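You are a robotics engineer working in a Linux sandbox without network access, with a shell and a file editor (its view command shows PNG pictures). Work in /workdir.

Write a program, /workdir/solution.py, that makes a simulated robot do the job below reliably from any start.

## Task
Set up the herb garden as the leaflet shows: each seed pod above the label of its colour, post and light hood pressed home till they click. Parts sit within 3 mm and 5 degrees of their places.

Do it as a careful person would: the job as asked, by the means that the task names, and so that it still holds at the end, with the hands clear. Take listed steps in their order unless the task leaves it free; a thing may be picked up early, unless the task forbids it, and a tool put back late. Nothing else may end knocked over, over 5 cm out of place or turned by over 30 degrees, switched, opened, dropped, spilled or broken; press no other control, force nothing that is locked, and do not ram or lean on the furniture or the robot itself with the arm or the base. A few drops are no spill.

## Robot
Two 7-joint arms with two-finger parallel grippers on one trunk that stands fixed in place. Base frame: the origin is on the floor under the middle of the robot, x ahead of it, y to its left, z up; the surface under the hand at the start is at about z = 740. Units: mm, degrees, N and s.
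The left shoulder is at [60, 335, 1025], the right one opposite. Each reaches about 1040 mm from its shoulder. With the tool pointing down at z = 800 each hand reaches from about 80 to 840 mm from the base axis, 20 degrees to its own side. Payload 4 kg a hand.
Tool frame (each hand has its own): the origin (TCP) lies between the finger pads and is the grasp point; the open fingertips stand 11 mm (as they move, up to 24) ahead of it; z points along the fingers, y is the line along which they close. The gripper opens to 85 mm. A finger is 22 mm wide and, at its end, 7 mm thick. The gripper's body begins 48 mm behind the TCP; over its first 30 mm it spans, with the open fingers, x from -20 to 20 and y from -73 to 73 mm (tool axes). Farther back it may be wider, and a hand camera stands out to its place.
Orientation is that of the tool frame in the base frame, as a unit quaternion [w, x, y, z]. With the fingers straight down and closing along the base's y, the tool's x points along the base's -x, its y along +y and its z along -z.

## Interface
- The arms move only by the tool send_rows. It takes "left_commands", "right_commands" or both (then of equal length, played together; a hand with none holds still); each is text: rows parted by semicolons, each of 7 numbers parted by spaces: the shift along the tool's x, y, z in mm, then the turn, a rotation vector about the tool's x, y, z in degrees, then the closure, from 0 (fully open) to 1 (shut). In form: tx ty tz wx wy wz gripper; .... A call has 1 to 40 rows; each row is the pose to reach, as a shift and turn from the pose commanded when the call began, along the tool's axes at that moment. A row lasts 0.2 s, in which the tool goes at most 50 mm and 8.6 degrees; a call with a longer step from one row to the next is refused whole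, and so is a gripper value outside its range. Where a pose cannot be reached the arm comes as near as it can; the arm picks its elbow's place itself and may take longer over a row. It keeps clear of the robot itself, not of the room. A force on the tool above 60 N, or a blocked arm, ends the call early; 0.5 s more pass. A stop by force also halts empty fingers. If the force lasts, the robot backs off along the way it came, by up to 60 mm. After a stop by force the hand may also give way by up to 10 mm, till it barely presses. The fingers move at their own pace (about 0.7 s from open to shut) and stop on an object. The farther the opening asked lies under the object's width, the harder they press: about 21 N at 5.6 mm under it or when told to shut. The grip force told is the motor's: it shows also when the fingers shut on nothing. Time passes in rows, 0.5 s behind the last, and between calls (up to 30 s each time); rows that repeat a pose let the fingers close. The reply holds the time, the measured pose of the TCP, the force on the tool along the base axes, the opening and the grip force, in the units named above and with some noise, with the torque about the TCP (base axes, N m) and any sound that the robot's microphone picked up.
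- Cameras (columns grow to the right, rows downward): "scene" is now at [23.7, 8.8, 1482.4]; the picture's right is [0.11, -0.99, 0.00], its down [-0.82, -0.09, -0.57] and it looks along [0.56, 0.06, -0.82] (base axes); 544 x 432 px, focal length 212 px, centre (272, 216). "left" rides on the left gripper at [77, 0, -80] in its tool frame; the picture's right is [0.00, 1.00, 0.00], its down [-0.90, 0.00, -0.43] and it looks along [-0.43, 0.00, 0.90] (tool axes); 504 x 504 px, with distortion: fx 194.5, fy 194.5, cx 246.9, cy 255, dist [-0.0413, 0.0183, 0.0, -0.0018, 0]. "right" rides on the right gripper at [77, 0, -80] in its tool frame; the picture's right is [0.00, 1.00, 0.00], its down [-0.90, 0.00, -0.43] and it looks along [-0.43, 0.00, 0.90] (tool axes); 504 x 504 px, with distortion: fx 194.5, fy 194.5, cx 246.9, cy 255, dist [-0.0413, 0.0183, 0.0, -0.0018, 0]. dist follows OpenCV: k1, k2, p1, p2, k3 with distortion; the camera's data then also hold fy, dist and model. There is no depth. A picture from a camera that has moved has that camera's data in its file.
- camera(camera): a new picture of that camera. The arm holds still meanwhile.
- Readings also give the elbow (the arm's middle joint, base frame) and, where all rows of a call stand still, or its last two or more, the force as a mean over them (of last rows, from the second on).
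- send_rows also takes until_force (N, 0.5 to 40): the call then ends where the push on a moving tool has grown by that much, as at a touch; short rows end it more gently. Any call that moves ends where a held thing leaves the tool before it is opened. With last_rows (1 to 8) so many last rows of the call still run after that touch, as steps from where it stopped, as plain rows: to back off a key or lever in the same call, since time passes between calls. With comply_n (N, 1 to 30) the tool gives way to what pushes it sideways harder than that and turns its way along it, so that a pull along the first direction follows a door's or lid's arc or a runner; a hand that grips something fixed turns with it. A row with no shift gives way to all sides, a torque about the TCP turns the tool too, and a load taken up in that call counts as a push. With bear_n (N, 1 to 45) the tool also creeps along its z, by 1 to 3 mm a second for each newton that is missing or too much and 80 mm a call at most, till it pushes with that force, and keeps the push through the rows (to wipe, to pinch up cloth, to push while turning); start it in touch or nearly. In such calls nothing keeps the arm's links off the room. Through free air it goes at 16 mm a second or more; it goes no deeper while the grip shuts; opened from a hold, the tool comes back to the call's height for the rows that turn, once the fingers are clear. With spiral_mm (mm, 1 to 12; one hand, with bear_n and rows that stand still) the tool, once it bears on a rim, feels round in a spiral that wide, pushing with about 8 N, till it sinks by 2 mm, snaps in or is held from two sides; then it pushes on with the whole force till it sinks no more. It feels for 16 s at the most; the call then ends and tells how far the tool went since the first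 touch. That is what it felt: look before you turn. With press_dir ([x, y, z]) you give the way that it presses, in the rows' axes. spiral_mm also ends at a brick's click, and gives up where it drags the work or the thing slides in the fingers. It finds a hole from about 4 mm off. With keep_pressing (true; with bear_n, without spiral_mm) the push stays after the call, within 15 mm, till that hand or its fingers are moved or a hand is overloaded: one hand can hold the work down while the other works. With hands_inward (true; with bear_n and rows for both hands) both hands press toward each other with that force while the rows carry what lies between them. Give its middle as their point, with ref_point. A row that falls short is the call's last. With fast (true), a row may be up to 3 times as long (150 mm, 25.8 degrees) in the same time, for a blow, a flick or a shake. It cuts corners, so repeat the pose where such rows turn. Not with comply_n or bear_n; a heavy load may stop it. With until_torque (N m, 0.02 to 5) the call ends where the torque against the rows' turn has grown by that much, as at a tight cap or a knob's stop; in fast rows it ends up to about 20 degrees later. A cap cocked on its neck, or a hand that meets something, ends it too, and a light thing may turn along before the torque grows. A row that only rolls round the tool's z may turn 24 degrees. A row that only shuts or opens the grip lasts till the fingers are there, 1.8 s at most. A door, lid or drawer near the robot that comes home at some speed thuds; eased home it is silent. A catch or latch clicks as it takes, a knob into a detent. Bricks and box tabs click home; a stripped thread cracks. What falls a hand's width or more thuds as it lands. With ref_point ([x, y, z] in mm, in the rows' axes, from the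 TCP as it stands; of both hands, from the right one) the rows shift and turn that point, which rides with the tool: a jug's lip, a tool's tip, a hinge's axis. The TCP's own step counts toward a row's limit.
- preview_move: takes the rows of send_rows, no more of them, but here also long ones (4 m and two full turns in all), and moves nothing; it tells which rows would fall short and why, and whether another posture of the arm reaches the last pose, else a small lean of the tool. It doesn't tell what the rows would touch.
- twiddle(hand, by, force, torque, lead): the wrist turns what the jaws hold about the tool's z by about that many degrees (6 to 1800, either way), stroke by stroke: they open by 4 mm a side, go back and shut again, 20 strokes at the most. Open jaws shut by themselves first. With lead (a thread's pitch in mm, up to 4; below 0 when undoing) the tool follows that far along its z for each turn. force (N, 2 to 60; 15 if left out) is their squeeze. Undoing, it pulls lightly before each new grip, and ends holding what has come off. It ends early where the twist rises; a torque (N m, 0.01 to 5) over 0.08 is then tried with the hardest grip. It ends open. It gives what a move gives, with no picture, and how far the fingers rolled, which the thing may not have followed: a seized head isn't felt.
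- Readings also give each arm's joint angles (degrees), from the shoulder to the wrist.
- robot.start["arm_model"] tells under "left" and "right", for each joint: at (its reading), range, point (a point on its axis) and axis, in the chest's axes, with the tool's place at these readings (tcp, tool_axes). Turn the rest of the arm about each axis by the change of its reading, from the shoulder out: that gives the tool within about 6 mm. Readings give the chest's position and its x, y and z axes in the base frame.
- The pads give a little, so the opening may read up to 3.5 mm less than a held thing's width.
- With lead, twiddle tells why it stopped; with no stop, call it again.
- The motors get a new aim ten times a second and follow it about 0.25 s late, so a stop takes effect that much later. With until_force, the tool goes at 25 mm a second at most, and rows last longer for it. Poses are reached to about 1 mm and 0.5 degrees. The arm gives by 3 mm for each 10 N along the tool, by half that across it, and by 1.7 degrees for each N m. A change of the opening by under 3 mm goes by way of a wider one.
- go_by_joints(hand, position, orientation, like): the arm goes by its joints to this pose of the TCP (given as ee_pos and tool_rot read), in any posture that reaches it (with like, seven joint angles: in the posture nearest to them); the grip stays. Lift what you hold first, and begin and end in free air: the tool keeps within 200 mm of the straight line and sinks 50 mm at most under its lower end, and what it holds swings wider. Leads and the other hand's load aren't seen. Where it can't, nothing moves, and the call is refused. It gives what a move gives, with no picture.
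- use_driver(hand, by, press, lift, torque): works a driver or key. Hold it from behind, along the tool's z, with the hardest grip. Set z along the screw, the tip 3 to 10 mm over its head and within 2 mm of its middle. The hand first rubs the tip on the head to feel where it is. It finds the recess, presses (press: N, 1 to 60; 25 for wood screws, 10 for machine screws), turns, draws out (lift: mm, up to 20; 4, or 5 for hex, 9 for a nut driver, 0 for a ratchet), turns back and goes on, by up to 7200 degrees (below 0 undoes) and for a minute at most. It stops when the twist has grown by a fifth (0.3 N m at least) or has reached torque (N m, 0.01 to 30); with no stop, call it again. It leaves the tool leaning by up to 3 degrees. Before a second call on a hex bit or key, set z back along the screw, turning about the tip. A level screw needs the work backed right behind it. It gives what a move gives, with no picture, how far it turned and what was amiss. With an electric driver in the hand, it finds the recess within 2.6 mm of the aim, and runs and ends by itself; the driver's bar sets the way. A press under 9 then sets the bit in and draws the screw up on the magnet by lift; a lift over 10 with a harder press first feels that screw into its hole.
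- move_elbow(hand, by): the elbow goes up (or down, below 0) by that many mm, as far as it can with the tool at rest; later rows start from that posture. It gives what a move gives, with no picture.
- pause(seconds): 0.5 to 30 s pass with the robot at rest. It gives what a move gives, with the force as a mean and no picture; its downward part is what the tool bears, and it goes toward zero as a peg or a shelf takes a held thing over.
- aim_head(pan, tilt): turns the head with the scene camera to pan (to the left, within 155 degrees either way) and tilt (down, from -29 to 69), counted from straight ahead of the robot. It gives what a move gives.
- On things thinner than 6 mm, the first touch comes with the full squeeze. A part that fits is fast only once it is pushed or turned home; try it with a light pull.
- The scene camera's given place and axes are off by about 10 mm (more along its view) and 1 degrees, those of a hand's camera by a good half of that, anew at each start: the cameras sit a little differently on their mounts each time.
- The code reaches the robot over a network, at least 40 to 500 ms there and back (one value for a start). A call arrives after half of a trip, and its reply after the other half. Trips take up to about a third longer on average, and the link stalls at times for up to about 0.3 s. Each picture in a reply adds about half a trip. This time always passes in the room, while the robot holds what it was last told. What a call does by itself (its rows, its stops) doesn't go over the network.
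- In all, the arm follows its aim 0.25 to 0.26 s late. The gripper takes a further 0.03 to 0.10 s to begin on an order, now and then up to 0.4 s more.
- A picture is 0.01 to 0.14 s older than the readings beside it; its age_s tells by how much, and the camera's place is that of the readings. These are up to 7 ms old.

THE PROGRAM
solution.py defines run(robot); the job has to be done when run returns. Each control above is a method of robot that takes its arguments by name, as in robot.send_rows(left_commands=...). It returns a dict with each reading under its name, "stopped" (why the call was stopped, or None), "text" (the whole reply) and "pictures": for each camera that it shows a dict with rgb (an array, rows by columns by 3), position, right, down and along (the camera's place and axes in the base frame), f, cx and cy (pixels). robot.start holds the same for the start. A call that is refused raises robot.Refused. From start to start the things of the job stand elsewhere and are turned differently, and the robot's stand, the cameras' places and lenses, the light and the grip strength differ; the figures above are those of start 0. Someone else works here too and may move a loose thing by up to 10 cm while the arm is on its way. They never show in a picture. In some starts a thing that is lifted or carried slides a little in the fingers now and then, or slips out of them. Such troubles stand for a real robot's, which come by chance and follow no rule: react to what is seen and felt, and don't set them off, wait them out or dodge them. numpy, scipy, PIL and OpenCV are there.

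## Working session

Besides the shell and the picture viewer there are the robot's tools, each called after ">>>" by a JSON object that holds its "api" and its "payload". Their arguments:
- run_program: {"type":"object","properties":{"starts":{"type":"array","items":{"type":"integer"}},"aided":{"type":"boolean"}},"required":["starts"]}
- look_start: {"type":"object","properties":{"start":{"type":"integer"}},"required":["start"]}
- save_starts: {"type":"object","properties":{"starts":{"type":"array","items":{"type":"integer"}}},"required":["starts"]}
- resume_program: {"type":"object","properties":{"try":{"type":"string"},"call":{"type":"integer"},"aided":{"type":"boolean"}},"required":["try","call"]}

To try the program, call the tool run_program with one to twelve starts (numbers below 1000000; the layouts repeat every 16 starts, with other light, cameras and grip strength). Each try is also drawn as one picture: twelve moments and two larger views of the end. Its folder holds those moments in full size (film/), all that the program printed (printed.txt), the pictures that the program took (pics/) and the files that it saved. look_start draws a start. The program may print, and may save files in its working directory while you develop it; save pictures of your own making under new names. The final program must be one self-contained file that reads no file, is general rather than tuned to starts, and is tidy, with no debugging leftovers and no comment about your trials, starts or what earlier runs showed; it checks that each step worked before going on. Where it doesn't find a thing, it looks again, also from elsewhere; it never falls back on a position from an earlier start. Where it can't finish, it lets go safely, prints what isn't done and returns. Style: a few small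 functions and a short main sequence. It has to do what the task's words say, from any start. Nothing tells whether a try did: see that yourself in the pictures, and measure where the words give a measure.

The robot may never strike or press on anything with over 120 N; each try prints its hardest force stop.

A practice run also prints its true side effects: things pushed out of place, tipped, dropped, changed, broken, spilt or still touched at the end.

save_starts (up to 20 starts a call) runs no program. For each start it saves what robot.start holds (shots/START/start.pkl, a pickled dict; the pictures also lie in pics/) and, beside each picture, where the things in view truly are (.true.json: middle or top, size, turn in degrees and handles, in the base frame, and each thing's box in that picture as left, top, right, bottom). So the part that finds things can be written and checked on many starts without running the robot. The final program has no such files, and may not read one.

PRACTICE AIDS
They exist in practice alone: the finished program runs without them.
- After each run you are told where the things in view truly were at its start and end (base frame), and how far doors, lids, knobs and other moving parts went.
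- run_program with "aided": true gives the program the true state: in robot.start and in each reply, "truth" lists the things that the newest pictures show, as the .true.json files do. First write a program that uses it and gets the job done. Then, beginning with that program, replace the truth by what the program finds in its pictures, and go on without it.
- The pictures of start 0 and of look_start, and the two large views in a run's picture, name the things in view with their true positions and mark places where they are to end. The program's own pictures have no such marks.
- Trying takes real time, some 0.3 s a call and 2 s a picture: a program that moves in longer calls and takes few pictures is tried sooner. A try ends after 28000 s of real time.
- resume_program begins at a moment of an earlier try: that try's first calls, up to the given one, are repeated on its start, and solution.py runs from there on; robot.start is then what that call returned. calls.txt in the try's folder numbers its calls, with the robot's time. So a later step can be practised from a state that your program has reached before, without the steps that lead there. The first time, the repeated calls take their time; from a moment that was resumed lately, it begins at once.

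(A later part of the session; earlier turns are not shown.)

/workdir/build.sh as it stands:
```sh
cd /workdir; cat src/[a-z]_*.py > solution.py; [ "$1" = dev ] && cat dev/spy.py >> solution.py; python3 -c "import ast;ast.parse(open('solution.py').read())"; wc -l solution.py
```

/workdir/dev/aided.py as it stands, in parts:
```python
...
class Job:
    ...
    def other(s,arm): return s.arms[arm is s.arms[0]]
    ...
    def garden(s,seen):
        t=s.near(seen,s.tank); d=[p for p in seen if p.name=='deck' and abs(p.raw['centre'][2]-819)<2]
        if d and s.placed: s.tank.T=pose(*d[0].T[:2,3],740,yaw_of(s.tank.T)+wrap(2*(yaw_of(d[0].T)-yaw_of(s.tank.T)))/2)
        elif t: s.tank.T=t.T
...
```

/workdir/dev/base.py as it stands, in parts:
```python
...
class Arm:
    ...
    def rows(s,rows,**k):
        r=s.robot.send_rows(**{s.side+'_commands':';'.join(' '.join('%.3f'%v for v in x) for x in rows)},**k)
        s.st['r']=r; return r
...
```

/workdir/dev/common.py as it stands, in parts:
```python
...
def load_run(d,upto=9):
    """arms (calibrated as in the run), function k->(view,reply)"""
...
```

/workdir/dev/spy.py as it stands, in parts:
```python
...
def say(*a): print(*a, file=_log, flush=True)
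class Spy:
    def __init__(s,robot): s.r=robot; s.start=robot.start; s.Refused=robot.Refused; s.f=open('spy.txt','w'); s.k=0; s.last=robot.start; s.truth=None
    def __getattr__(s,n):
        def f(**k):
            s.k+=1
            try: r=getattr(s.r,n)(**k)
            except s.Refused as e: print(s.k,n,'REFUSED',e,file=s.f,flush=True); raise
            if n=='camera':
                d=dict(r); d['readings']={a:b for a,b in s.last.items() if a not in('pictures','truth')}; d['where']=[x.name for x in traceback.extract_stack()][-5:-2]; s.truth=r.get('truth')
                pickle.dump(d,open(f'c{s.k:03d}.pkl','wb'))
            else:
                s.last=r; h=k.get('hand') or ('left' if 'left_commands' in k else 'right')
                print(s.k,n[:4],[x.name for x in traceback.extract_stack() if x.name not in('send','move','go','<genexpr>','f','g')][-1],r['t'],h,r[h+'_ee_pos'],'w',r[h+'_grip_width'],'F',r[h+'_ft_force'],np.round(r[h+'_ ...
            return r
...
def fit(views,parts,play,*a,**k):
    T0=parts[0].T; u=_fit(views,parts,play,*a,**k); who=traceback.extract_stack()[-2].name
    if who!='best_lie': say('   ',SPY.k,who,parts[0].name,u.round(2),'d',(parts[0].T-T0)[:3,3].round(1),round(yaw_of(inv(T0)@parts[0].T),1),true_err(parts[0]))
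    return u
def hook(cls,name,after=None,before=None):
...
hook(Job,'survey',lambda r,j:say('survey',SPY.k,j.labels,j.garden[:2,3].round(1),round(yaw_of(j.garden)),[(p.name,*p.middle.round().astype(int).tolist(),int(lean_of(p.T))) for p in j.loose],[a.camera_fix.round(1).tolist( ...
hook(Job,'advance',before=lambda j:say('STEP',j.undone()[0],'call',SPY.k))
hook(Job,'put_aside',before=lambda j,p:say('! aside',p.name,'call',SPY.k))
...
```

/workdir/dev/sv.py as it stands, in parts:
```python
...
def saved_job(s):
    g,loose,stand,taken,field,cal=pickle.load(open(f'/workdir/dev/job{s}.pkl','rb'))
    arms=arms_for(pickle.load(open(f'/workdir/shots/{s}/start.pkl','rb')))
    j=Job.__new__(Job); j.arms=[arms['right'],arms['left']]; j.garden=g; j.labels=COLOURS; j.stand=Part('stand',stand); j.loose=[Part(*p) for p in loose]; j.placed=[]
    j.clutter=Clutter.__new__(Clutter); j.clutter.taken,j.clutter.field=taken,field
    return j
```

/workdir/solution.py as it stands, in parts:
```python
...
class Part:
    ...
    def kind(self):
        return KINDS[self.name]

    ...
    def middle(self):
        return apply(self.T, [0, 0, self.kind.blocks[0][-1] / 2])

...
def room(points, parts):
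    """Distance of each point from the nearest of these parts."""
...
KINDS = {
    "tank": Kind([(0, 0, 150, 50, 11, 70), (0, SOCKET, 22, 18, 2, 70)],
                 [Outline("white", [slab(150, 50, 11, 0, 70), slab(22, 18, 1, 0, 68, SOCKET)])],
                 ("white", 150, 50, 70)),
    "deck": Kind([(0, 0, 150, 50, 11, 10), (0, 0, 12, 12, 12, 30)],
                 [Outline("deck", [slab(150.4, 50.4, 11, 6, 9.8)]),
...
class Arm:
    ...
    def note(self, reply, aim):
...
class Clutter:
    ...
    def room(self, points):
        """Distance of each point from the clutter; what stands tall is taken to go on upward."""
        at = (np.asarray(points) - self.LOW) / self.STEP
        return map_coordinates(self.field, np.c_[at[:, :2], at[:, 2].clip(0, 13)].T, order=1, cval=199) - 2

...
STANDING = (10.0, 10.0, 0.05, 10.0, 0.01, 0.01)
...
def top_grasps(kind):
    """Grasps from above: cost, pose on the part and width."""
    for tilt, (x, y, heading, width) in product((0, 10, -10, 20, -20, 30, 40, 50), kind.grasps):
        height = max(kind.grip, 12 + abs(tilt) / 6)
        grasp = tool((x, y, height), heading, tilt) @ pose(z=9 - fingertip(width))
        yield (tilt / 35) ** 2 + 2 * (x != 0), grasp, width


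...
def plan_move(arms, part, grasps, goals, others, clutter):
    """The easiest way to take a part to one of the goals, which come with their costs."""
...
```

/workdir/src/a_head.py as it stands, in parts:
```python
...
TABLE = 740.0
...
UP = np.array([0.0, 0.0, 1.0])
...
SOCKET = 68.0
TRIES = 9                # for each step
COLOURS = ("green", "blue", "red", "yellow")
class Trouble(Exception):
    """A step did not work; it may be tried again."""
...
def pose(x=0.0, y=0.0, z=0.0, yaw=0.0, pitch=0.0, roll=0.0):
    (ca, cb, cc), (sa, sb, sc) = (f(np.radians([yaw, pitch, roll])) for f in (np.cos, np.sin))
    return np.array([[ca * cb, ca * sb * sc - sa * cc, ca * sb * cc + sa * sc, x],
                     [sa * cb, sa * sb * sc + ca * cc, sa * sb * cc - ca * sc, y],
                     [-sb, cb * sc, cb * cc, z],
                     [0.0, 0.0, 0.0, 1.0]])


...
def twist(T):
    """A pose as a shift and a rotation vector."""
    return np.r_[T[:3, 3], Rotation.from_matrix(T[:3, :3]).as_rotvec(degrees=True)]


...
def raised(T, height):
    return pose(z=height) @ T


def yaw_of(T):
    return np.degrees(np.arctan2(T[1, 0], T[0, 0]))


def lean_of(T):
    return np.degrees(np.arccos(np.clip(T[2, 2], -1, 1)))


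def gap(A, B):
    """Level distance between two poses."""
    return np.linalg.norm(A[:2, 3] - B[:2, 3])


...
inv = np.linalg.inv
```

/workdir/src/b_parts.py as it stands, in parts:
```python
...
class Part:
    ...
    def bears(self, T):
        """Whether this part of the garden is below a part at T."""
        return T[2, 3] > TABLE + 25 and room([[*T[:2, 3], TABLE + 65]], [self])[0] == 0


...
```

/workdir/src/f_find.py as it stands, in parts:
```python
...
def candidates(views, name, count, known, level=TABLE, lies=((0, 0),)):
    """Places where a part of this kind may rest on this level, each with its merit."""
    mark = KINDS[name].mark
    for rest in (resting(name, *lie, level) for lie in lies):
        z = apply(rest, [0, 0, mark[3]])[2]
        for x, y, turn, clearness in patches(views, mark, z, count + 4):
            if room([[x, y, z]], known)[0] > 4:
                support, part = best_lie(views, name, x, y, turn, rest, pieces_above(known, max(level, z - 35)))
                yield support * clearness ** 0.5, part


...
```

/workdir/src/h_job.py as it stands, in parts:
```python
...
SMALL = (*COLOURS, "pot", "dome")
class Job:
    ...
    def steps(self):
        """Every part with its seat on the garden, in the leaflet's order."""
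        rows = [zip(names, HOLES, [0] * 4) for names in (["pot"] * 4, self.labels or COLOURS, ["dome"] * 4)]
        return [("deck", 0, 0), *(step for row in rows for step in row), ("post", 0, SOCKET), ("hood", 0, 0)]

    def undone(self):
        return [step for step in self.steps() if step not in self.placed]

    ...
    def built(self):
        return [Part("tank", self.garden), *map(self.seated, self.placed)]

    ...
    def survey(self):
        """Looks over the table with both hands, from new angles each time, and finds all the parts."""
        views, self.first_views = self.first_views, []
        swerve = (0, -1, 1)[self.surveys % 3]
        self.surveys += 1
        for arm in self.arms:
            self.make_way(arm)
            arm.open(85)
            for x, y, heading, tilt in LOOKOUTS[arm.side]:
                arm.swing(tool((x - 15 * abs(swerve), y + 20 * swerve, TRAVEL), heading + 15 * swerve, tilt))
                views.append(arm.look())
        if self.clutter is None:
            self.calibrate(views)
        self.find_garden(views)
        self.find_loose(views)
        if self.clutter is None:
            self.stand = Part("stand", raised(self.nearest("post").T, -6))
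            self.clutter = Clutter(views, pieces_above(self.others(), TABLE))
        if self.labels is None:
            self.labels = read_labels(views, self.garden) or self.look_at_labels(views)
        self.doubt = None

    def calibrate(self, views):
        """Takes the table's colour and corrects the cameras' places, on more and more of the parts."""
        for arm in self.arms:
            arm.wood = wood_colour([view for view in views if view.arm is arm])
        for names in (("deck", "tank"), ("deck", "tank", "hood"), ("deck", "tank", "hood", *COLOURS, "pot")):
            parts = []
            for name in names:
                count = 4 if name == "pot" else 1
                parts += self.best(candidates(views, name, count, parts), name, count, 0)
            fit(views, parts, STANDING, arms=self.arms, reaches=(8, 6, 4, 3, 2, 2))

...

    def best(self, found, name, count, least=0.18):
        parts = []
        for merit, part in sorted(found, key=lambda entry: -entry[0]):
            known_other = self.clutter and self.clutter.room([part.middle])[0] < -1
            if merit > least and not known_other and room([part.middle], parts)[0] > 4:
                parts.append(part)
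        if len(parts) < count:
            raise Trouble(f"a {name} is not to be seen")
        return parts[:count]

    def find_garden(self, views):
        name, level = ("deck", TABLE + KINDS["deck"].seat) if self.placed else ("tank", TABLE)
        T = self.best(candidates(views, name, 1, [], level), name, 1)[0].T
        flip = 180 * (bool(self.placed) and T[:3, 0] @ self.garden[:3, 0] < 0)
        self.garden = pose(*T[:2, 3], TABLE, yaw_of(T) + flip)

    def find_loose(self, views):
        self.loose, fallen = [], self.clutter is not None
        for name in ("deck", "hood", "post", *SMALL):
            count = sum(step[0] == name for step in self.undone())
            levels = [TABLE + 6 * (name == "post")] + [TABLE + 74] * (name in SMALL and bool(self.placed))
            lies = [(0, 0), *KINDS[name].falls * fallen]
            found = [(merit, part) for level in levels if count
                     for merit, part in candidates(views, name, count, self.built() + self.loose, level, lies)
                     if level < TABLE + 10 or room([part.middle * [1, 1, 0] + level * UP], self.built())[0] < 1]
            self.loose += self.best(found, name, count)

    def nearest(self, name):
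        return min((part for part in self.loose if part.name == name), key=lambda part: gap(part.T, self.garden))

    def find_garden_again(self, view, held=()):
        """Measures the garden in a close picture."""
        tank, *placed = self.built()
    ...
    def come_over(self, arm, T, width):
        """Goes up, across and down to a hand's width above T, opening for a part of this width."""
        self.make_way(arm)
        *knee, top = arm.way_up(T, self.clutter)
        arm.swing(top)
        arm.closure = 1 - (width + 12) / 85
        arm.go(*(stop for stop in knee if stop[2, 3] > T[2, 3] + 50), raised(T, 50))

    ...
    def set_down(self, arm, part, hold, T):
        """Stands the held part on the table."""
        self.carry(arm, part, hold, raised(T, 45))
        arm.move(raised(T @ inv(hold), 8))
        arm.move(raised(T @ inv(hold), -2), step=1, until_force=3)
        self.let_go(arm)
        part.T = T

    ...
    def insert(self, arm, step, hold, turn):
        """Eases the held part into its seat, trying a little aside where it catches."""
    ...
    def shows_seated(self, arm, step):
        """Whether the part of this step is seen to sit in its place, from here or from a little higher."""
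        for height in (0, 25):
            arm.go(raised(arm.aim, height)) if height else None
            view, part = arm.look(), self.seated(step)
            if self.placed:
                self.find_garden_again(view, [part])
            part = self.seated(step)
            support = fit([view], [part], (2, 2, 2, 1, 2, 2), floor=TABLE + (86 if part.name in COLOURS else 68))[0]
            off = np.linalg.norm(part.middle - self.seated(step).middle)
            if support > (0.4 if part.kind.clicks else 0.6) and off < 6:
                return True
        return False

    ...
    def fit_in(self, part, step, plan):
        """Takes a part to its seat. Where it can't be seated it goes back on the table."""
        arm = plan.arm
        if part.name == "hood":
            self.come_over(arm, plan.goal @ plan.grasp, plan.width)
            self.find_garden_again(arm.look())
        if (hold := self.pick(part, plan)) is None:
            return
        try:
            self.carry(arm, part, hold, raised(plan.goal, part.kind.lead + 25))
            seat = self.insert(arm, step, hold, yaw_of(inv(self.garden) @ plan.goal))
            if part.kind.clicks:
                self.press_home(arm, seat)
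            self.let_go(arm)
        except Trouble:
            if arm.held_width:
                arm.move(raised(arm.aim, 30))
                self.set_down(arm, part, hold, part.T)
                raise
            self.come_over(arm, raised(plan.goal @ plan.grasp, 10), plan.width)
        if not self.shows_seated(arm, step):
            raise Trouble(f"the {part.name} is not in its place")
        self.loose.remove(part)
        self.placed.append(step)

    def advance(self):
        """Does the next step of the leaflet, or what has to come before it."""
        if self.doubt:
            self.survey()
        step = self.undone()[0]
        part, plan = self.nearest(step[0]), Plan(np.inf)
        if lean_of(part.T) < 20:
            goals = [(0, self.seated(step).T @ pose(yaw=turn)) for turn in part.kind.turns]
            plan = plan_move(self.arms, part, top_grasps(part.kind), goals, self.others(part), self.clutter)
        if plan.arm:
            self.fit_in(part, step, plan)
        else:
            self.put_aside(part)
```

```bash
cd /workdir; python3 - <<'E'
import sys; sys.path.insert(0,'dev'); from ed import sub
sub('src/h_job.py',
('''                parts += self.best(candidates(views, name, count, parts), name, count, 0)
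            fit(''','''                parts += self.best(candidates(views, name, count, parts), 0)[:count]
            fit('''),
('''    def best(self, found, name, count, least=0.18):
        parts = []''','''    def best(self, found, least=0.18):
        """The likely ones of the parts found, best first and one for each place."""
        parts = []'''),
('''        if len(parts) < count:
            raise Trouble(f"a {name} is not to be seen")
        return parts[:count]
''','''        return parts
'''),
('''        T = self.best(candidates(views, name, 1, [], level), name, 1)[0].T
        flip = 180 * (bool(self.placed) and T[:3, 0] @ self.garden[:3, 0] < 0)
        self.garden = pose(*T[:2, 3], TABLE, yaw_of(T) + flip)
''','''        found = list(candidates(views, name, 1, [], level))
        if self.garden is not None:
            known = Part(name, raised(self.garden, level - TABLE))
            found.append((fit(views, [known], STANDING)[0], known))
        if not (likely := self.best(found)):
            raise Trouble("the tank is not to be seen")
        T = likely[0].T
        flip = 180 * (bool(self.placed) and T[:3, 0] @ self.garden[:3, 0] < 0)
        self.garden = pose(*T[:2, 3], TABLE, yaw_of(T) + flip)
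'''),
('''            levels = [TABLE + 6 * (name == "post")] + [TABLE + 74] * (name in SMALL and bool(self.placed))
            lies = [(0, 0), *KINDS[name].falls * fallen]
            found = [(merit, part) for level in levels if count
                     for merit, part in candidates(views, name, count, self.built() + self.loose, level, lies)
                     if level < TABLE + 10 or room([part.middle * [1, 1, 0] + level * UP], self.built())[0] < 1]
            self.loose += self.best(found, name, count)
''','''            kind, known = KINDS[name], self.built() + self.loose
            places = [(TABLE + 6 * (name == "post"), [(0, 0)])]
            if fallen:
                places += [(TABLE, kind.falls), (TABLE + 74, [(0, 0), *kind.falls]), (TABLE + kind.seat, [(0, 0)])]
            found = [(merit, part) for level, lies in places if count
                     for merit, part in candidates(views, name, count, known, level, lies)
                     if level < TABLE + 10 or any(other.bears(part.T) for other in self.built())]
            self.loose += self.best(found)[:count]

    def missing(self):
        return Counter(step[0] for step in self.undone()) - Counter(part.name for part in self.loose)

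    def look_in_seats(self):
        """Sees whether the part that is next has already come to sit in one of its places."""
        name = self.undone()[0][0]
        for step in (step for step in self.undone() if step[0] == name):
            seated = self.seated(step)
            there = [part for part in self.loose if part.name == name and gap(part.T, seated.T) < 8]
            if there or self.missing()[name]:
                others = [part for part in self.others() if part not in there]
                plan = plan_move(self.arms, seated, top_grasps(seated.kind), [(0, seated.T)], others, self.clutter)
                if plan.arm:
                    self.come_over(plan.arm, plan.start @ plan.grasp, plan.width)
                    if self.shows_seated(plan.arm, step):
                        self.loose = [part for part in self.loose if part not in there]
                        self.placed.append(step)
'''),
('''        if self.clutter is None:
            self.stand''','''        if self.clutter is None:
            if self.missing():
                raise Trouble(f"not to be seen: {', '.join(self.missing())}")
            self.stand'''),
('''    def nearest(self, name):
        return min((part for part in self.loose if part.name == name), key=lambda part: gap(part.T, self.garden))
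''','''    def nearest(self, name):
        if not (parts := [part for part in self.loose if part.name == name]):
            raise Trouble(f"the {name} is not to be seen")
        return min(parts, key=lambda part: gap(part.T, self.garden))
'''),
('''            support = fit([view], [part], (2, 2, 2, 1, 2, 2), floor=TABLE + (86 if part.name in COLOURS else 68))[0]
            off = np.linalg.norm(part.middle - self.seated(step).middle)
            if support > (0.4 if part.kind.clicks else 0.6) and off < 6:
''','''            floor = TABLE + (68 if part.name in ("deck", "pot") else 90)
            support = fit([view], [part], (2, 2, 2, 1, 2, 2), floor=floor)[0]
            off = abs(part.middle - self.seated(step).middle)
            if support > 0.52 and max(off) < 5 and (part.name != "deck" or off[2] < 1.7 and lean_of(part.T) < 2):
'''),
('''                self.set_down(arm, part, hold, part.T)
                raise
            self.come_over(arm, raised(plan.goal @ plan.grasp, 10), plan.width)
        if not self.shows_seated(arm, step):
''','''                self.set_down(arm, part, hold, self.place_for(part, plan))
            raise
        if not (self.shows_seated(arm, step) or part.kind.clicks):
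'''),
("self.set_down(arm, part, hold, self.place_for(part, plan))","self.set_down(arm, part, hold, part.T)"),
('''            self.survey()
        step = self.undone()[0]
''','''            self.survey()
            self.look_in_seats()
            return
        step = self.undone()[0]
'''))
sub('src/f_find.py',("            if room([[x, y, z]], known)[0] > 4:","            if room([[x, y, z]], known)[0] > 2:"))
sub('src/a_head.py',("TRIES = 9 ","TRIES = 16"))
sub('dev/spy.py',("TRIES=4","TRIES=12"),("before=lambda j:say('STEP',j.undone()[0],'call',SPY.k))","before=lambda j:j.doubt or say('STEP',j.undone()[0],'call',SPY.k))"))
E
cat > dev/drop.py <<'E'

DROP={'armed':False,'n':Counter()}
_send=Arm.send
def send(self,rows,**o):
    if DROP['armed'] and len(rows)>3:
        DROP['armed']=False; i=int(DROP['rng'].integers(0,len(rows)-2)); rows=rows[:i+4]
        w=self.held_width; self.held_width=None
        text=";".join(" ".join(f"{v:.3f}" for v in (*twist(inv(self.aim) @ T), 1.0 if k<i else 0.0)) for k,T in enumerate(rows))
        self.note(self.robot.send_rows(**{f"{self.side}_commands": text}),rows[-1]); self.closure=0.0
        raise Trouble(f'DROP at {rows[i][:3,3].round()}')
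    return _send(self,rows,**o)
Arm.send=send
_carry=Job.carry
def carry(self,arm,part,hold,T):
    if 'rng' not in DROP: DROP['rng']=np.random.default_rng(int(abs(self.garden[0,3]*1000)))
    k=len(self.placed)
    if traceback.extract_stack()[-2].name=='fit_in' and DROP['n'][k]<PLAN(part.name)[0] and DROP['rng'].random()<PLAN(part.name)[1]:
        DROP['n'][k]+=1; DROP['armed']=True
    return _carry(self,arm,part,hold,T)
Job.carry=carry
def truths():
    seen={}
    for r in SPY.recent[-8:]:
        for t in r or []: seen[t['name'],tuple(t['centre'])]=t
    return [(t['name'][-9:],t['centre'],t['yaw'],t['tilt']) for t in seen.values() if t['tilt']>2 and t['name'].split()[-1] in('pod','pot','dome','deck','post','hood')]
hook(Job,'find_loose',lambda r,j,v:j.clutter and say('! tilted',truths(),'found',[(p.name,p.middle.round().tolist(),int(lean_of(p.T))) for p in j.loose if lean_of(p.T)>2 or p.foot>750],'missing',dict(j.missing())))
E
python3 - <<'E'
import sys; sys.path.insert(0,'/workdir/dev'); from ed import sub
sub('dev/spy.py',("s.truth=r.get('truth')","s.truth=r.get('truth'); s.recent.append(s.truth)"),("s.truth=None","s.truth=None; s.recent=[]"))
E
sh build.sh dev; cat dev/drop.py >> solution.py; echo "PLAN=lambda n:(0,0) if n=='deck' else (1,.5) if n in SMALL else (1,1)" >> solution.py
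cd dev; cat > t29.py <<'E'
from sv import *
arms,get=load_run('/workdir/runs/017_start64'); V=[get(k)[0] for k in (231,233,235,237,241,243,245,247)]
j=saved_job(32); j.arms=[arms['right'],arms['left']]; j.garden=pose(549,15,740,-83); j.placed=j.steps()[:9]
t=time.time(); j.find_garden(V); j.find_loose(V); print(time.time()-t,j.garden[:2,3],[(p.name,p.middle,lean_of(p.T)) for p in j.loose],j.missing())
E
ls ../runs/017_start64/c2[34]*; python3 t29.py
```

```text
1179 solution.py
../runs/017_start64/c231.pkl
../runs/017_start64/c233.pkl
../runs/017_start64/c235.pkl
../runs/017_start64/c237.pkl
../runs/017_start64/c241.pkl
../runs/017_start64/c243.pkl
../runs/017_start64/c245.pkl
../runs/017_start64/c247.pkl
15.28154969215393 [549.  15.] [('hood', array([632.7, 419.1, 752. ]), np.float64(0.0008549101163706554)), ('post', array([ 661.8, -239.1,  831. ]), np.float64(0.0003192679672248128)), ('dome', array([ 817. , -247.8,  758.5]), np.float64(1.5344191370284065e-05)), ('dome', array([350.7, -80.9, 758.5]), np.float64(179.99998604922368)), ('dome', array([ 593.3, -346.4,  758.5]), np.float64(2.2280057180850868e-05)), ('dome', array([ 445.4, -264.4,  758.5]), np.float64(2.050834674766529e-05))] Counter()
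```

>>> {"api": "run_program", "payload": {"starts": [68,69,72,74,76,77,78,79], "aided": true}}

```text
start 68: the program ran to its end; ended at 607 s after 199 calls; force stops 0; side effects: none; picture: runs/018_start68/film.png
truly, at the start (base frame, mm): herb garden tank middle [430.0, 30.0, 775.0], turned -68.0 degrees; planting deck middle [718.0, 0.0, 755.0], turned -89.0 degrees; net pot middle [639.0, 251.0, 759.0], turned 27.0 degrees; green seed pod middle [723.0, 258.0, 763.0], turned -142.0 degrees; sprouting dome middle [483.0, -332.0, 758.0], turned 31.0 degrees; net pot middle [841.0, 288.0, 759.0], turned 71.0 degrees; blue seed pod middle [704.0, 311.0, 763.0], turned 53.0 degrees; sprouting dome middle [557.0, -212.0, 758.0], turned -86.0 degrees; net pot middle [520.0, 273.0, 759.0], turned 43.0 degrees; red seed pod middle [618.0, 9.0, 763.0], turned 45.0 degrees; sprouting dome middle [454.0, -206.0, 758.0], turned 143.0 degrees; net pot middle [425.0, 240.0, 759.0], turned 53.0 degrees; yellow seed pod middle [766.0, 348.0, 763.0], turned 71.0 degrees; sprouting dome middle [709.0, -307.0, 758.0], turned -166.0 degrees; lamp post middle [683.0, -221.0, 831.0], turned -113.0 degrees; grow light hood middle [572.0, 466.0, 752.0], turned -32.0 degrees
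truly, at the end (base frame, mm): herb garden tank middle [430.0, 30.0, 775.0], turned -68.0 degrees; planting deck middle [413.0, 24.0, 819.0], turned -68.0 degrees; net pot middle [639.0, 251.0, 759.0], turned 27.0 degrees; green seed pod middle [723.0, 258.0, 763.0], turned -142.0 degrees; sprouting dome middle [483.0, -332.0, 758.0], turned 31.0 degrees; net pot middle [841.0, 288.0, 759.0], turned 71.0 degrees; blue seed pod middle [704.0, 311.0, 763.0], turned 53.0 degrees; sprouting dome middle [557.0, -212.0, 758.0], turned -86.0 degrees; net pot middle [520.0, 273.0, 759.0], turned 43.0 degrees; red seed pod middle [618.0, 9.0, 763.0], turned 45.0 degrees; sprouting dome middle [454.0, -206.0, 758.0], turned 143.0 degrees; net pot middle [373.0, 223.0, 759.0], turned -102.0 degrees; yellow seed pod middle [766.0, 348.0, 763.0], turned 71.0 degrees; sprouting dome middle [709.0, -307.0, 758.0], turned -166.0 degrees; lamp post middle [683.0, -221.0, 831.0], turned -113.0 degrees; grow light hood middle [572.0, 466.0, 752.0], turned -32.0 degrees
Not done (None): pot, pot, pot, pot, green, blue, red, yellow, dome, dome, dome, dome, post, hood

start 69: the program ran to its end; ended at 1311 s after 486 calls; force stops 0; side effects: none; picture: runs/018_start69/film.png
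truly, at the start (base frame, mm): herb garden tank middle [573.0, -5.0, 775.0], turned -88.0 degrees; planting deck middle [723.0, 0.0, 755.0], turned -90.0 degrees; net pot middle [444.0, 106.0, 759.0], turned 19.0 degrees; green seed pod middle [543.0, 222.0, 763.0], turned 124.0 degrees; sprouting dome middle [408.0, -157.0, 758.0], turned -111.0 degrees; net pot middle [365.0, 208.0, 759.0], turned -3.0 degrees; blue seed pod middle [657.0, 213.0, 763.0], turned -52.0 degrees; sprouting dome middle [798.0, -353.0, 758.0], turned -33.0 degrees; net pot middle [418.0, 35.0, 759.0], turned 61.0 degrees; red seed pod middle [841.0, 251.0, 763.0], turned 109.0 degrees; sprouting dome middle [396.0, -33.0, 758.0], turned -13.0 degrees; net pot middle [719.0, 288.0, 759.0], turned -94.0 degrees; yellow seed pod middle [740.0, 193.0, 763.0], turned 174.0 degrees; sprouting dome middle [467.0, -253.0, 758.0], turned 50.0 degrees; lamp post middle [693.0, -227.0, 831.0], turned -109.0 degrees; grow light hood middle [681.0, 479.0, 752.0], turned 29.0 degrees
truly, at the end (base frame, mm): herb garden tank middle [573.0, -2.0, 775.0], turned -89.0 degrees; planting deck middle [555.0, -2.0, 819.0], turned -89.0 degrees; net pot middle [553.0, 45.0, 806.0], turned -21.0 degrees; green seed pod middle [552.0, 109.0, 814.0], turned 111.0 degrees; sprouting dome middle [553.0, 45.0, 836.0], turned -95.0 degrees; net pot middle [555.0, -49.0, 806.0], turned 28.0 degrees; blue seed pod middle [553.0, 45.0, 814.0], turned -68.0 degrees; sprouting dome middle [457.0, -227.0, 764.0], turned 3.0 degrees; net pot middle [552.0, 110.0, 806.0], turned 75.0 degrees; red seed pod middle [555.0, -48.0, 814.0], turned 43.0 degrees; sprouting dome middle [552.0, 110.0, 836.0], turned -28.0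 degrees; net pot middle [557.0, -113.0, 806.0], turned -121.0 degrees; yellow seed pod middle [557.0, -113.0, 814.0], turned 156.0 degrees; sprouting dome middle [555.0, -50.0, 836.0], turned 92.0 degrees; lamp post middle [693.0, -227.0, 831.0], turned -109.0 degrees; grow light hood middle [681.0, 479.0, 752.0], turned 29.0 degrees
Not done (None): dome, post, hood

start 72: the program crashed; ended at 280 s after 124 calls; force stops 0; side effects: none; picture: runs/018_start72/film.png
truly, at the start (base frame, mm): herb garden tank middle [512.0, 18.0, 775.0], turned 172.0 degrees; planting deck middle [768.0, -25.0, 755.0], turned -86.0 degrees; net pot middle [531.0, 259.0, 759.0], turned 173.0 degrees; green seed pod middle [725.0, 306.0, 763.0], turned 18.0 degrees; sprouting dome middle [549.0, -364.0, 758.0], turned 135.0 degrees; net pot middle [579.0, 194.0, 759.0], turned 153.0 degrees; blue seed pod middle [796.0, 164.0, 763.0], turned -81.0 degrees; sprouting dome middle [810.0, -274.0, 758.0], turned 2.0 degrees; net pot middle [660.0, 193.0, 759.0], turned -173.0 degrees; red seed pod middle [781.0, 311.0, 763.0], turned -47.0 degrees; sprouting dome middle [508.0, -138.0, 758.0], turned -168.0 degrees; net pot middle [662.0, 325.0, 759.0], turned 83.0 degrees; yellow seed pod middle [424.0, 258.0, 763.0], turned 123.0 degrees; sprouting dome middle [591.0, -180.0, 758.0], turned 48.0 degrees; lamp post middle [684.0, -262.0, 831.0], turned -65.0 degrees; grow light hood middle [685.0, 476.0, 752.0], turned 167.0 degrees
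truly, at the end (base frame, mm): herb garden tank middle [513.0, 18.0, 775.0], turned 172.0 degrees; planting deck middle [516.0, 36.0, 819.0], turned -8.0 degrees; net pot middle [531.0, 259.0, 759.0], turned 173.0 degrees; green seed pod middle [725.0, 306.0, 763.0], turned 18.0 degrees; sprouting dome middle [549.0, -364.0, 758.0], turned 135.0 degrees; net pot middle [481.0, -261.0, 759.0], turned 61.0 degrees; blue seed pod middle [796.0, 164.0, 763.0], turned -81.0 degrees; sprouting dome middle [810.0, -274.0, 758.0], turned 2.0 degrees; net pot middle [660.0, 193.0, 759.0], turned -173.0 degrees; red seed pod middle [781.0, 311.0, 763.0], turned -47.0 degrees; sprouting dome middle [508.0, -138.0, 758.0], turned -168.0 degrees; net pot middle [662.0, 325.0, 759.0], turned 83.0 degrees; yellow seed pod middle [424.0, 258.0, 763.0], turned 123.0 degrees; sprouting dome middle [591.0, -180.0, 758.0], turned 48.0 degrees; lamp post middle [684.0, -262.0, 831.0], turned -65.0 degrees; grow light hood middle [685.0, 476.0, 752.0], turned 167.0 degrees
Traceback (most recent call last):
  File "solution.py", line 1179, in run
    np.set_printoptions(suppress=True,linewidth=250); SPY=Spy(robot); t=time.process_time(); _run(SPY); say('END',SPY.k,SPY.last['t'],'cpu',round(time.process_time()-t))
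                                                                                             ~~~~^^^^^
  File "solution.py", line 1119, in run
    job.make_way(None)
    ~~~~~~~~~~~~^^^^^^
  File "solution.py", line 930, in make_way
    other.swing(aside)
    ~~~~~~~~~~~^^^^^^^
  File "solution.py", line 368, in swing
    self.swing(self.way_up(tool(middle, heading, 10))[-1], splits - 1)
    ~~~~~~~~~~^^^^^^^^^^^^^^^^^^^^^^^^^^^^^^^^^^^^^^^^^^^^^^^^^^^^^^^^
  File "solution.py", line 368, in swing
    self.swing(self.way_up(tool(middle, heading, 10))[-1], splits - 1)
    ~~~~~~~~~~^^^^^^^^^^^^^^^^^^^^^^^^^^^^^^^^^^^^^^^^^^^^^^^^^^^^^^^^
  File "solution.py", line 365, in swing
    raise Trouble("the arm found no way there") from None
<run_path>.Trouble: the arm found no way there

start 74: the program ran to its end; ended at 1719 s after 731 calls; force stops 0; side effects: none; picture: runs/018_start74/film.png
truly, at the start (base frame, mm): herb garden tank middle [486.0, 14.0, 775.0], turned -132.0 degrees; planting deck middle [711.0, 10.0, 755.0], turned -91.0 degrees; net pot middle [508.0, 252.0, 759.0], turned 101.0 degrees; green seed pod middle [649.0, 211.0, 763.0], turned 26.0 degrees; sprouting dome middle [718.0, -304.0, 758.0], turned 60.0 degrees; net pot middle [359.0, 276.0, 759.0], turned -38.0 degrees; blue seed pod middle [386.0, 212.0, 763.0], turned 44.0 degrees; sprouting dome middle [564.0, -249.0, 758.0], turned -71.0 degrees; net pot middle [725.0, 224.0, 759.0], turned -176.0 degrees; red seed pod middle [665.0, 279.0, 763.0], turned -164.0 degrees; sprouting dome middle [452.0, -227.0, 758.0], turned 126.0 degrees; net pot middle [572.0, 210.0, 759.0], turned 168.0 degrees; yellow seed pod middle [805.0, 359.0, 763.0], turned -174.0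 degrees; sprouting dome middle [569.0, -365.0, 758.0], turned 14.0 degrees; lamp post middle [686.0, -215.0, 831.0], turned -66.0 degrees; grow light hood middle [571.0, 452.0, 752.0], turned 48.0 degrees
truly, at the end (base frame, mm): herb garden tank middle [492.0, 13.0, 775.0], turned -133.0 degrees; planting deck middle [478.0, 27.0, 819.0], turned -133.0 degrees; net pot middle [509.0, 61.0, 806.0], turned 116.0 degrees; green seed pod middle [555.0, 108.0, 814.0], turned 27.0 degrees; sprouting dome middle [402.0, -54.0, 836.0], turned 77.0 degrees; net pot middle [446.0, -8.0, 806.0], turned -38.0 degrees; blue seed pod middle [510.0, 61.0, 814.0], turned 72.0 degrees; sprouting dome middle [511.0, 60.0, 836.0], turned -66.0 degrees; net pot middle [402.0, -55.0, 806.0], turned 149.0 degrees; red seed pod middle [446.0, -8.0, 814.0], turned -111.0 degrees; sprouting dome middle [555.0, 108.0, 836.0], turned 95.0 degrees; net pot middle [554.0, 108.0, 806.0], turned -162.0 degrees; yellow seed pod middle [402.0, -56.0, 814.0], turned -154.0 degrees; sprouting dome middle [446.0, -8.0, 836.0], turned 1.0 degrees; lamp post middle [624.0, -243.0, 749.0], turned -158.0 degrees; grow light hood middle [571.0, 452.0, 752.0], turned 48.0 degrees
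Not done (None): post, hood

start 76: the program ran to its end; ended at 1391 s after 512 calls; force stops 0; side effects: none; picture: runs/018_start76/film.png
truly, at the start (base frame, mm): herb garden tank middle [628.0, 36.0, 775.0], turned -87.0 degrees; planting deck middle [773.0, 50.0, 755.0], turned -90.0 degrees; net pot middle [437.0, 200.0, 759.0], turned -167.0 degrees; green seed pod middle [569.0, 350.0, 763.0], turned -176.0 degrees; sprouting dome middle [563.0, -187.0, 758.0], turned 24.0 degrees; net pot middle [503.0, 288.0, 759.0], turned 33.0 degrees; blue seed pod middle [742.0, 236.0, 763.0], turned 13.0 degrees; sprouting dome middle [409.0, -217.0, 758.0], turned 62.0 degrees; net pot middle [622.0, 246.0, 759.0], turned 81.0 degrees; red seed pod middle [496.0, 181.0, 763.0], turned -145.0 degrees; sprouting dome middle [467.0, 117.0, 758.0], turned 106.0 degrees; net pot middle [684.0, 250.0, 759.0], turned 94.0 degrees; yellow seed pod middle [792.0, 439.0, 763.0], turned 179.0 degrees; sprouting dome middle [483.0, 9.0, 758.0], turned -25.0 degrees; lamp post middle [777.0, -192.0, 831.0], turned -91.0 degrees; grow light hood middle [517.0, 518.0, 752.0], turned 6.0 degrees
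truly, at the end (base frame, mm): herb garden tank middle [628.0, 36.0, 775.0], turned -87.0 degrees; planting deck middle [611.0, 35.0, 819.0], turned -87.0 degrees; net pot middle [616.0, -77.0, 806.0], turned -26.0 degrees; green seed pod middle [604.0, 147.0, 814.0], turned 157.0 degrees; sprouting dome middle [563.0, -187.0, 758.0], turned 24.0 degrees; net pot middle [613.0, -12.0, 806.0], turned 41.0 degrees; blue seed pod middle [609.0, 82.0, 814.0], turned -13.0 degrees; sprouting dome middle [409.0, -217.0, 758.0], turned 62.0 degrees; net pot middle [605.0, 147.0, 806.0], turned 76.0 degrees; red seed pod middle [613.0, -11.0, 814.0], turned 37.0 degrees; sprouting dome middle [407.0, 77.0, 758.0], turned 141.0 degrees; net pot middle [609.0, 82.0, 806.0], turned 27.0 degrees; yellow seed pod middle [616.0, -77.0, 814.0], turned 129.0 degrees; sprouting dome middle [605.0, 146.0, 836.0], turned -39.0 degrees; lamp post middle [777.0, -192.0, 831.0], turned -91.0 degrees; grow light hood middle [517.0, 518.0, 752.0], turned 6.0 degrees
Not done (None): dome, dome, dome, post, hood

start 77: the program ran to its end; ended at 1459 s after 682 calls; force stops 0; side effects: none; picture: runs/018_start77/film.png
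truly, at the start (base frame, mm): herb garden tank middle [548.0, -8.0, 775.0], turned -92.0 degrees; planting deck middle [713.0, 43.0, 755.0], turned 84.0 degrees; net pot middle [390.0, 23.0, 759.0], turned 3.0 degrees; green seed pod middle [797.0, 235.0, 763.0], turned 140.0 degrees; sprouting dome middle [411.0, -276.0, 758.0], turned -105.0 degrees; net pot middle [429.0, 345.0, 759.0], turned -84.0 degrees; blue seed pod middle [674.0, 359.0, 763.0], turned -56.0 degrees; sprouting dome middle [387.0, -127.0, 758.0], turned -31.0 degrees; net pot middle [418.0, 128.0, 759.0], turned -104.0 degrees; red seed pod middle [347.0, 78.0, 763.0], turned -161.0 degrees; sprouting dome middle [774.0, -338.0, 758.0], turned 11.0 degrees; net pot middle [579.0, 226.0, 759.0], turned -158.0 degrees; yellow seed pod middle [498.0, 257.0, 763.0], turned -28.0 degrees; sprouting dome middle [603.0, -255.0, 758.0], turned 146.0 degrees; lamp post middle [694.0, -181.0, 831.0], turned -84.0 degrees; grow light hood middle [573.0, 453.0, 752.0], turned 2.0 degrees
truly, at the end (base frame, mm): herb garden tank middle [551.0, -6.0, 775.0], turned -92.0 degrees; planting deck middle [533.0, -5.0, 819.0], turned 89.0 degrees; net pot middle [535.0, 107.0, 806.0], turned 18.0 degrees; green seed pod middle [535.0, 106.0, 815.0], turned 94.0 degrees; sprouting dome middle [534.0, 42.0, 836.0], turned -77.0 degrees; net pot middle [530.0, -116.0, 806.0], turned -10.0 degrees; blue seed pod middle [534.0, 44.0, 814.0], turned -55.0 degrees; sprouting dome middle [542.0, 105.0, 840.0], turned -20.0 degrees; net pot middle [534.0, 43.0, 806.0], turned -119.0 degrees; red seed pod middle [532.0, -52.0, 814.0], turned -176.0 degrees; sprouting dome middle [530.0, -115.0, 836.0], turned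 88.0 degrees; net pot middle [532.0, -52.0, 806.0], turned -168.0 degrees; yellow seed pod middle [531.0, -115.0, 814.0], turned -28.0 degrees; sprouting dome middle [532.0, -51.0, 836.0], turned 150.0 degrees; lamp post middle [601.0, -7.0, 855.0], turned -92.0 degrees; grow light hood middle [564.0, -6.0, 936.0], turned -92.0 degrees

start 78: the program ran to its end; ended at 1494 s after 553 calls; force stops 0; side effects: none; picture: runs/018_start78/film.png
truly, at the start (base frame, mm): herb garden tank middle [564.0, 83.0, 775.0], turned -89.0 degrees; planting deck middle [716.0, 65.0, 755.0], turned -92.0 degrees; net pot middle [768.0, 344.0, 759.0], turned 112.0 degrees; green seed pod middle [434.0, 175.0, 763.0], turned 132.0 degrees; sprouting dome middle [455.0, -305.0, 758.0], turned -62.0 degrees; net pot middle [368.0, 218.0, 759.0], turned 114.0 degrees; blue seed pod middle [834.0, 392.0, 763.0], turned 175.0 degrees; sprouting dome middle [365.0, -4.0, 758.0], turned 125.0 degrees; net pot middle [548.0, 317.0, 759.0], turned 57.0 degrees; red seed pod middle [680.0, 314.0, 763.0], turned -153.0 degrees; sprouting dome middle [634.0, -161.0, 758.0], turned 21.0 degrees; net pot middle [434.0, 93.0, 759.0], turned -120.0 degrees; yellow seed pod middle [849.0, 309.0, 763.0], turned 135.0 degrees; sprouting dome middle [757.0, -213.0, 758.0], turned -57.0 degrees; lamp post middle [659.0, -258.0, 831.0], turned -118.0 degrees; grow light hood middle [595.0, 494.0, 752.0], turned -153.0 degrees
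truly, at the end (base frame, mm): herb garden tank middle [564.0, 83.0, 775.0], turned -90.0 degrees; planting deck middle [545.0, 83.0, 819.0], turned -90.0 degrees; net pot middle [545.0, -29.0, 806.0], turned 70.0 degrees; green seed pod middle [544.0, 195.0, 814.0], turned 93.0 degrees; sprouting dome middle [455.0, -305.0, 758.0], turned -62.0 degrees; net pot middle [544.0, 130.0, 806.0], turned -28.0 degrees; blue seed pod middle [544.0, 130.0, 814.0], turned 101.0 degrees; sprouting dome middle [365.0, -4.0, 758.0], turned 125.0 degrees; net pot middle [545.0, 36.0, 806.0], turned -132.0 degrees; red seed pod middle [545.0, 36.0, 814.0], turned 176.0 degrees; sprouting dome middle [634.0, -161.0, 758.0], turned 21.0 degrees; net pot middle [544.0, 195.0, 806.0], turned -142.0 degrees; yellow seed pod middle [339.0, 393.0, 753.0], turned 68.0 degrees; sprouting dome middle [757.0, -213.0, 758.0], turned -57.0 degrees; lamp post middle [659.0, -258.0, 831.0], turned -118.0 degrees; grow light hood middle [595.0, 494.0, 752.0], turned -153.0 degrees
Not done (None): yellow, dome, dome, dome, dome, post, hood

start 79: the program ran to its end; ended at 933 s after 354 calls; force stops 0; side effects: none; picture: runs/018_start79/film.png
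truly, at the start (base frame, mm): herb garden tank middle [476.0, -109.0, 775.0], turned 21.0 degrees; planting deck middle [714.0, 57.0, 755.0], turned -90.0 degrees; net pot middle [369.0, 115.0, 759.0], turned 105.0 degrees; green seed pod middle [696.0, 242.0, 763.0], turned -88.0 degrees; sprouting dome middle [532.0, -367.0, 758.0], turned 179.0 degrees; net pot middle [418.0, 239.0, 759.0], turned -159.0 degrees; blue seed pod middle [351.0, 176.0, 763.0], turned 78.0 degrees; sprouting dome middle [382.0, -387.0, 758.0], turned -159.0 degrees; net pot middle [610.0, 168.0, 759.0], turned -67.0 degrees; red seed pod middle [546.0, 212.0, 763.0], turned -98.0 degrees; sprouting dome middle [436.0, -303.0, 758.0], turned 99.0 degrees; net pot middle [832.0, 313.0, 759.0], turned -16.0 degrees; yellow seed pod middle [702.0, 334.0, 763.0], turned 171.0 degrees; sprouting dome middle [700.0, -362.0, 758.0], turned -176.0 degrees; lamp post middle [702.0, -239.0, 831.0], turned -85.0 degrees; grow light hood middle [528.0, 453.0, 752.0], turned 52.0 degrees
truly, at the end (base frame, mm): herb garden tank middle [473.0, -102.0, 775.0], turned 19.0 degrees; planting deck middle [479.0, -119.0, 819.0], turned -161.0 degrees; net pot middle [373.0, -155.0, 806.0], turned 78.0 degrees; green seed pod middle [696.0, 242.0, 763.0], turned -88.0 degrees; sprouting dome middle [532.0, -367.0, 758.0], turned 179.0 degrees; net pot middle [419.0, 248.0, 759.0], turned -151.0 degrees; blue seed pod middle [351.0, 176.0, 763.0], turned 78.0 degrees; sprouting dome middle [382.0, -387.0, 758.0], turned -159.0 degrees; net pot middle [435.0, -129.0, 825.0], turned -45.0 degrees; red seed pod middle [546.0, 212.0, 763.0], turned -98.0 degrees; sprouting dome middle [436.0, -303.0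, 758.0], turned 99.0 degrees; net pot middle [832.0, 313.0, 759.0], turned -16.0 degrees; yellow seed pod middle [702.0, 334.0, 763.0], turned 171.0 degrees; sprouting dome middle [700.0, -362.0, 758.0], turned -176.0 degrees; lamp post middle [702.0, -239.0, 831.0], turned -85.0 degrees; grow light hood middle [528.0, 453.0, 752.0], turned 52.0 degrees
Not done (None): pot, pot, pot, green, blue, red, yellow, dome, dome, dome, dome, post, hood
```

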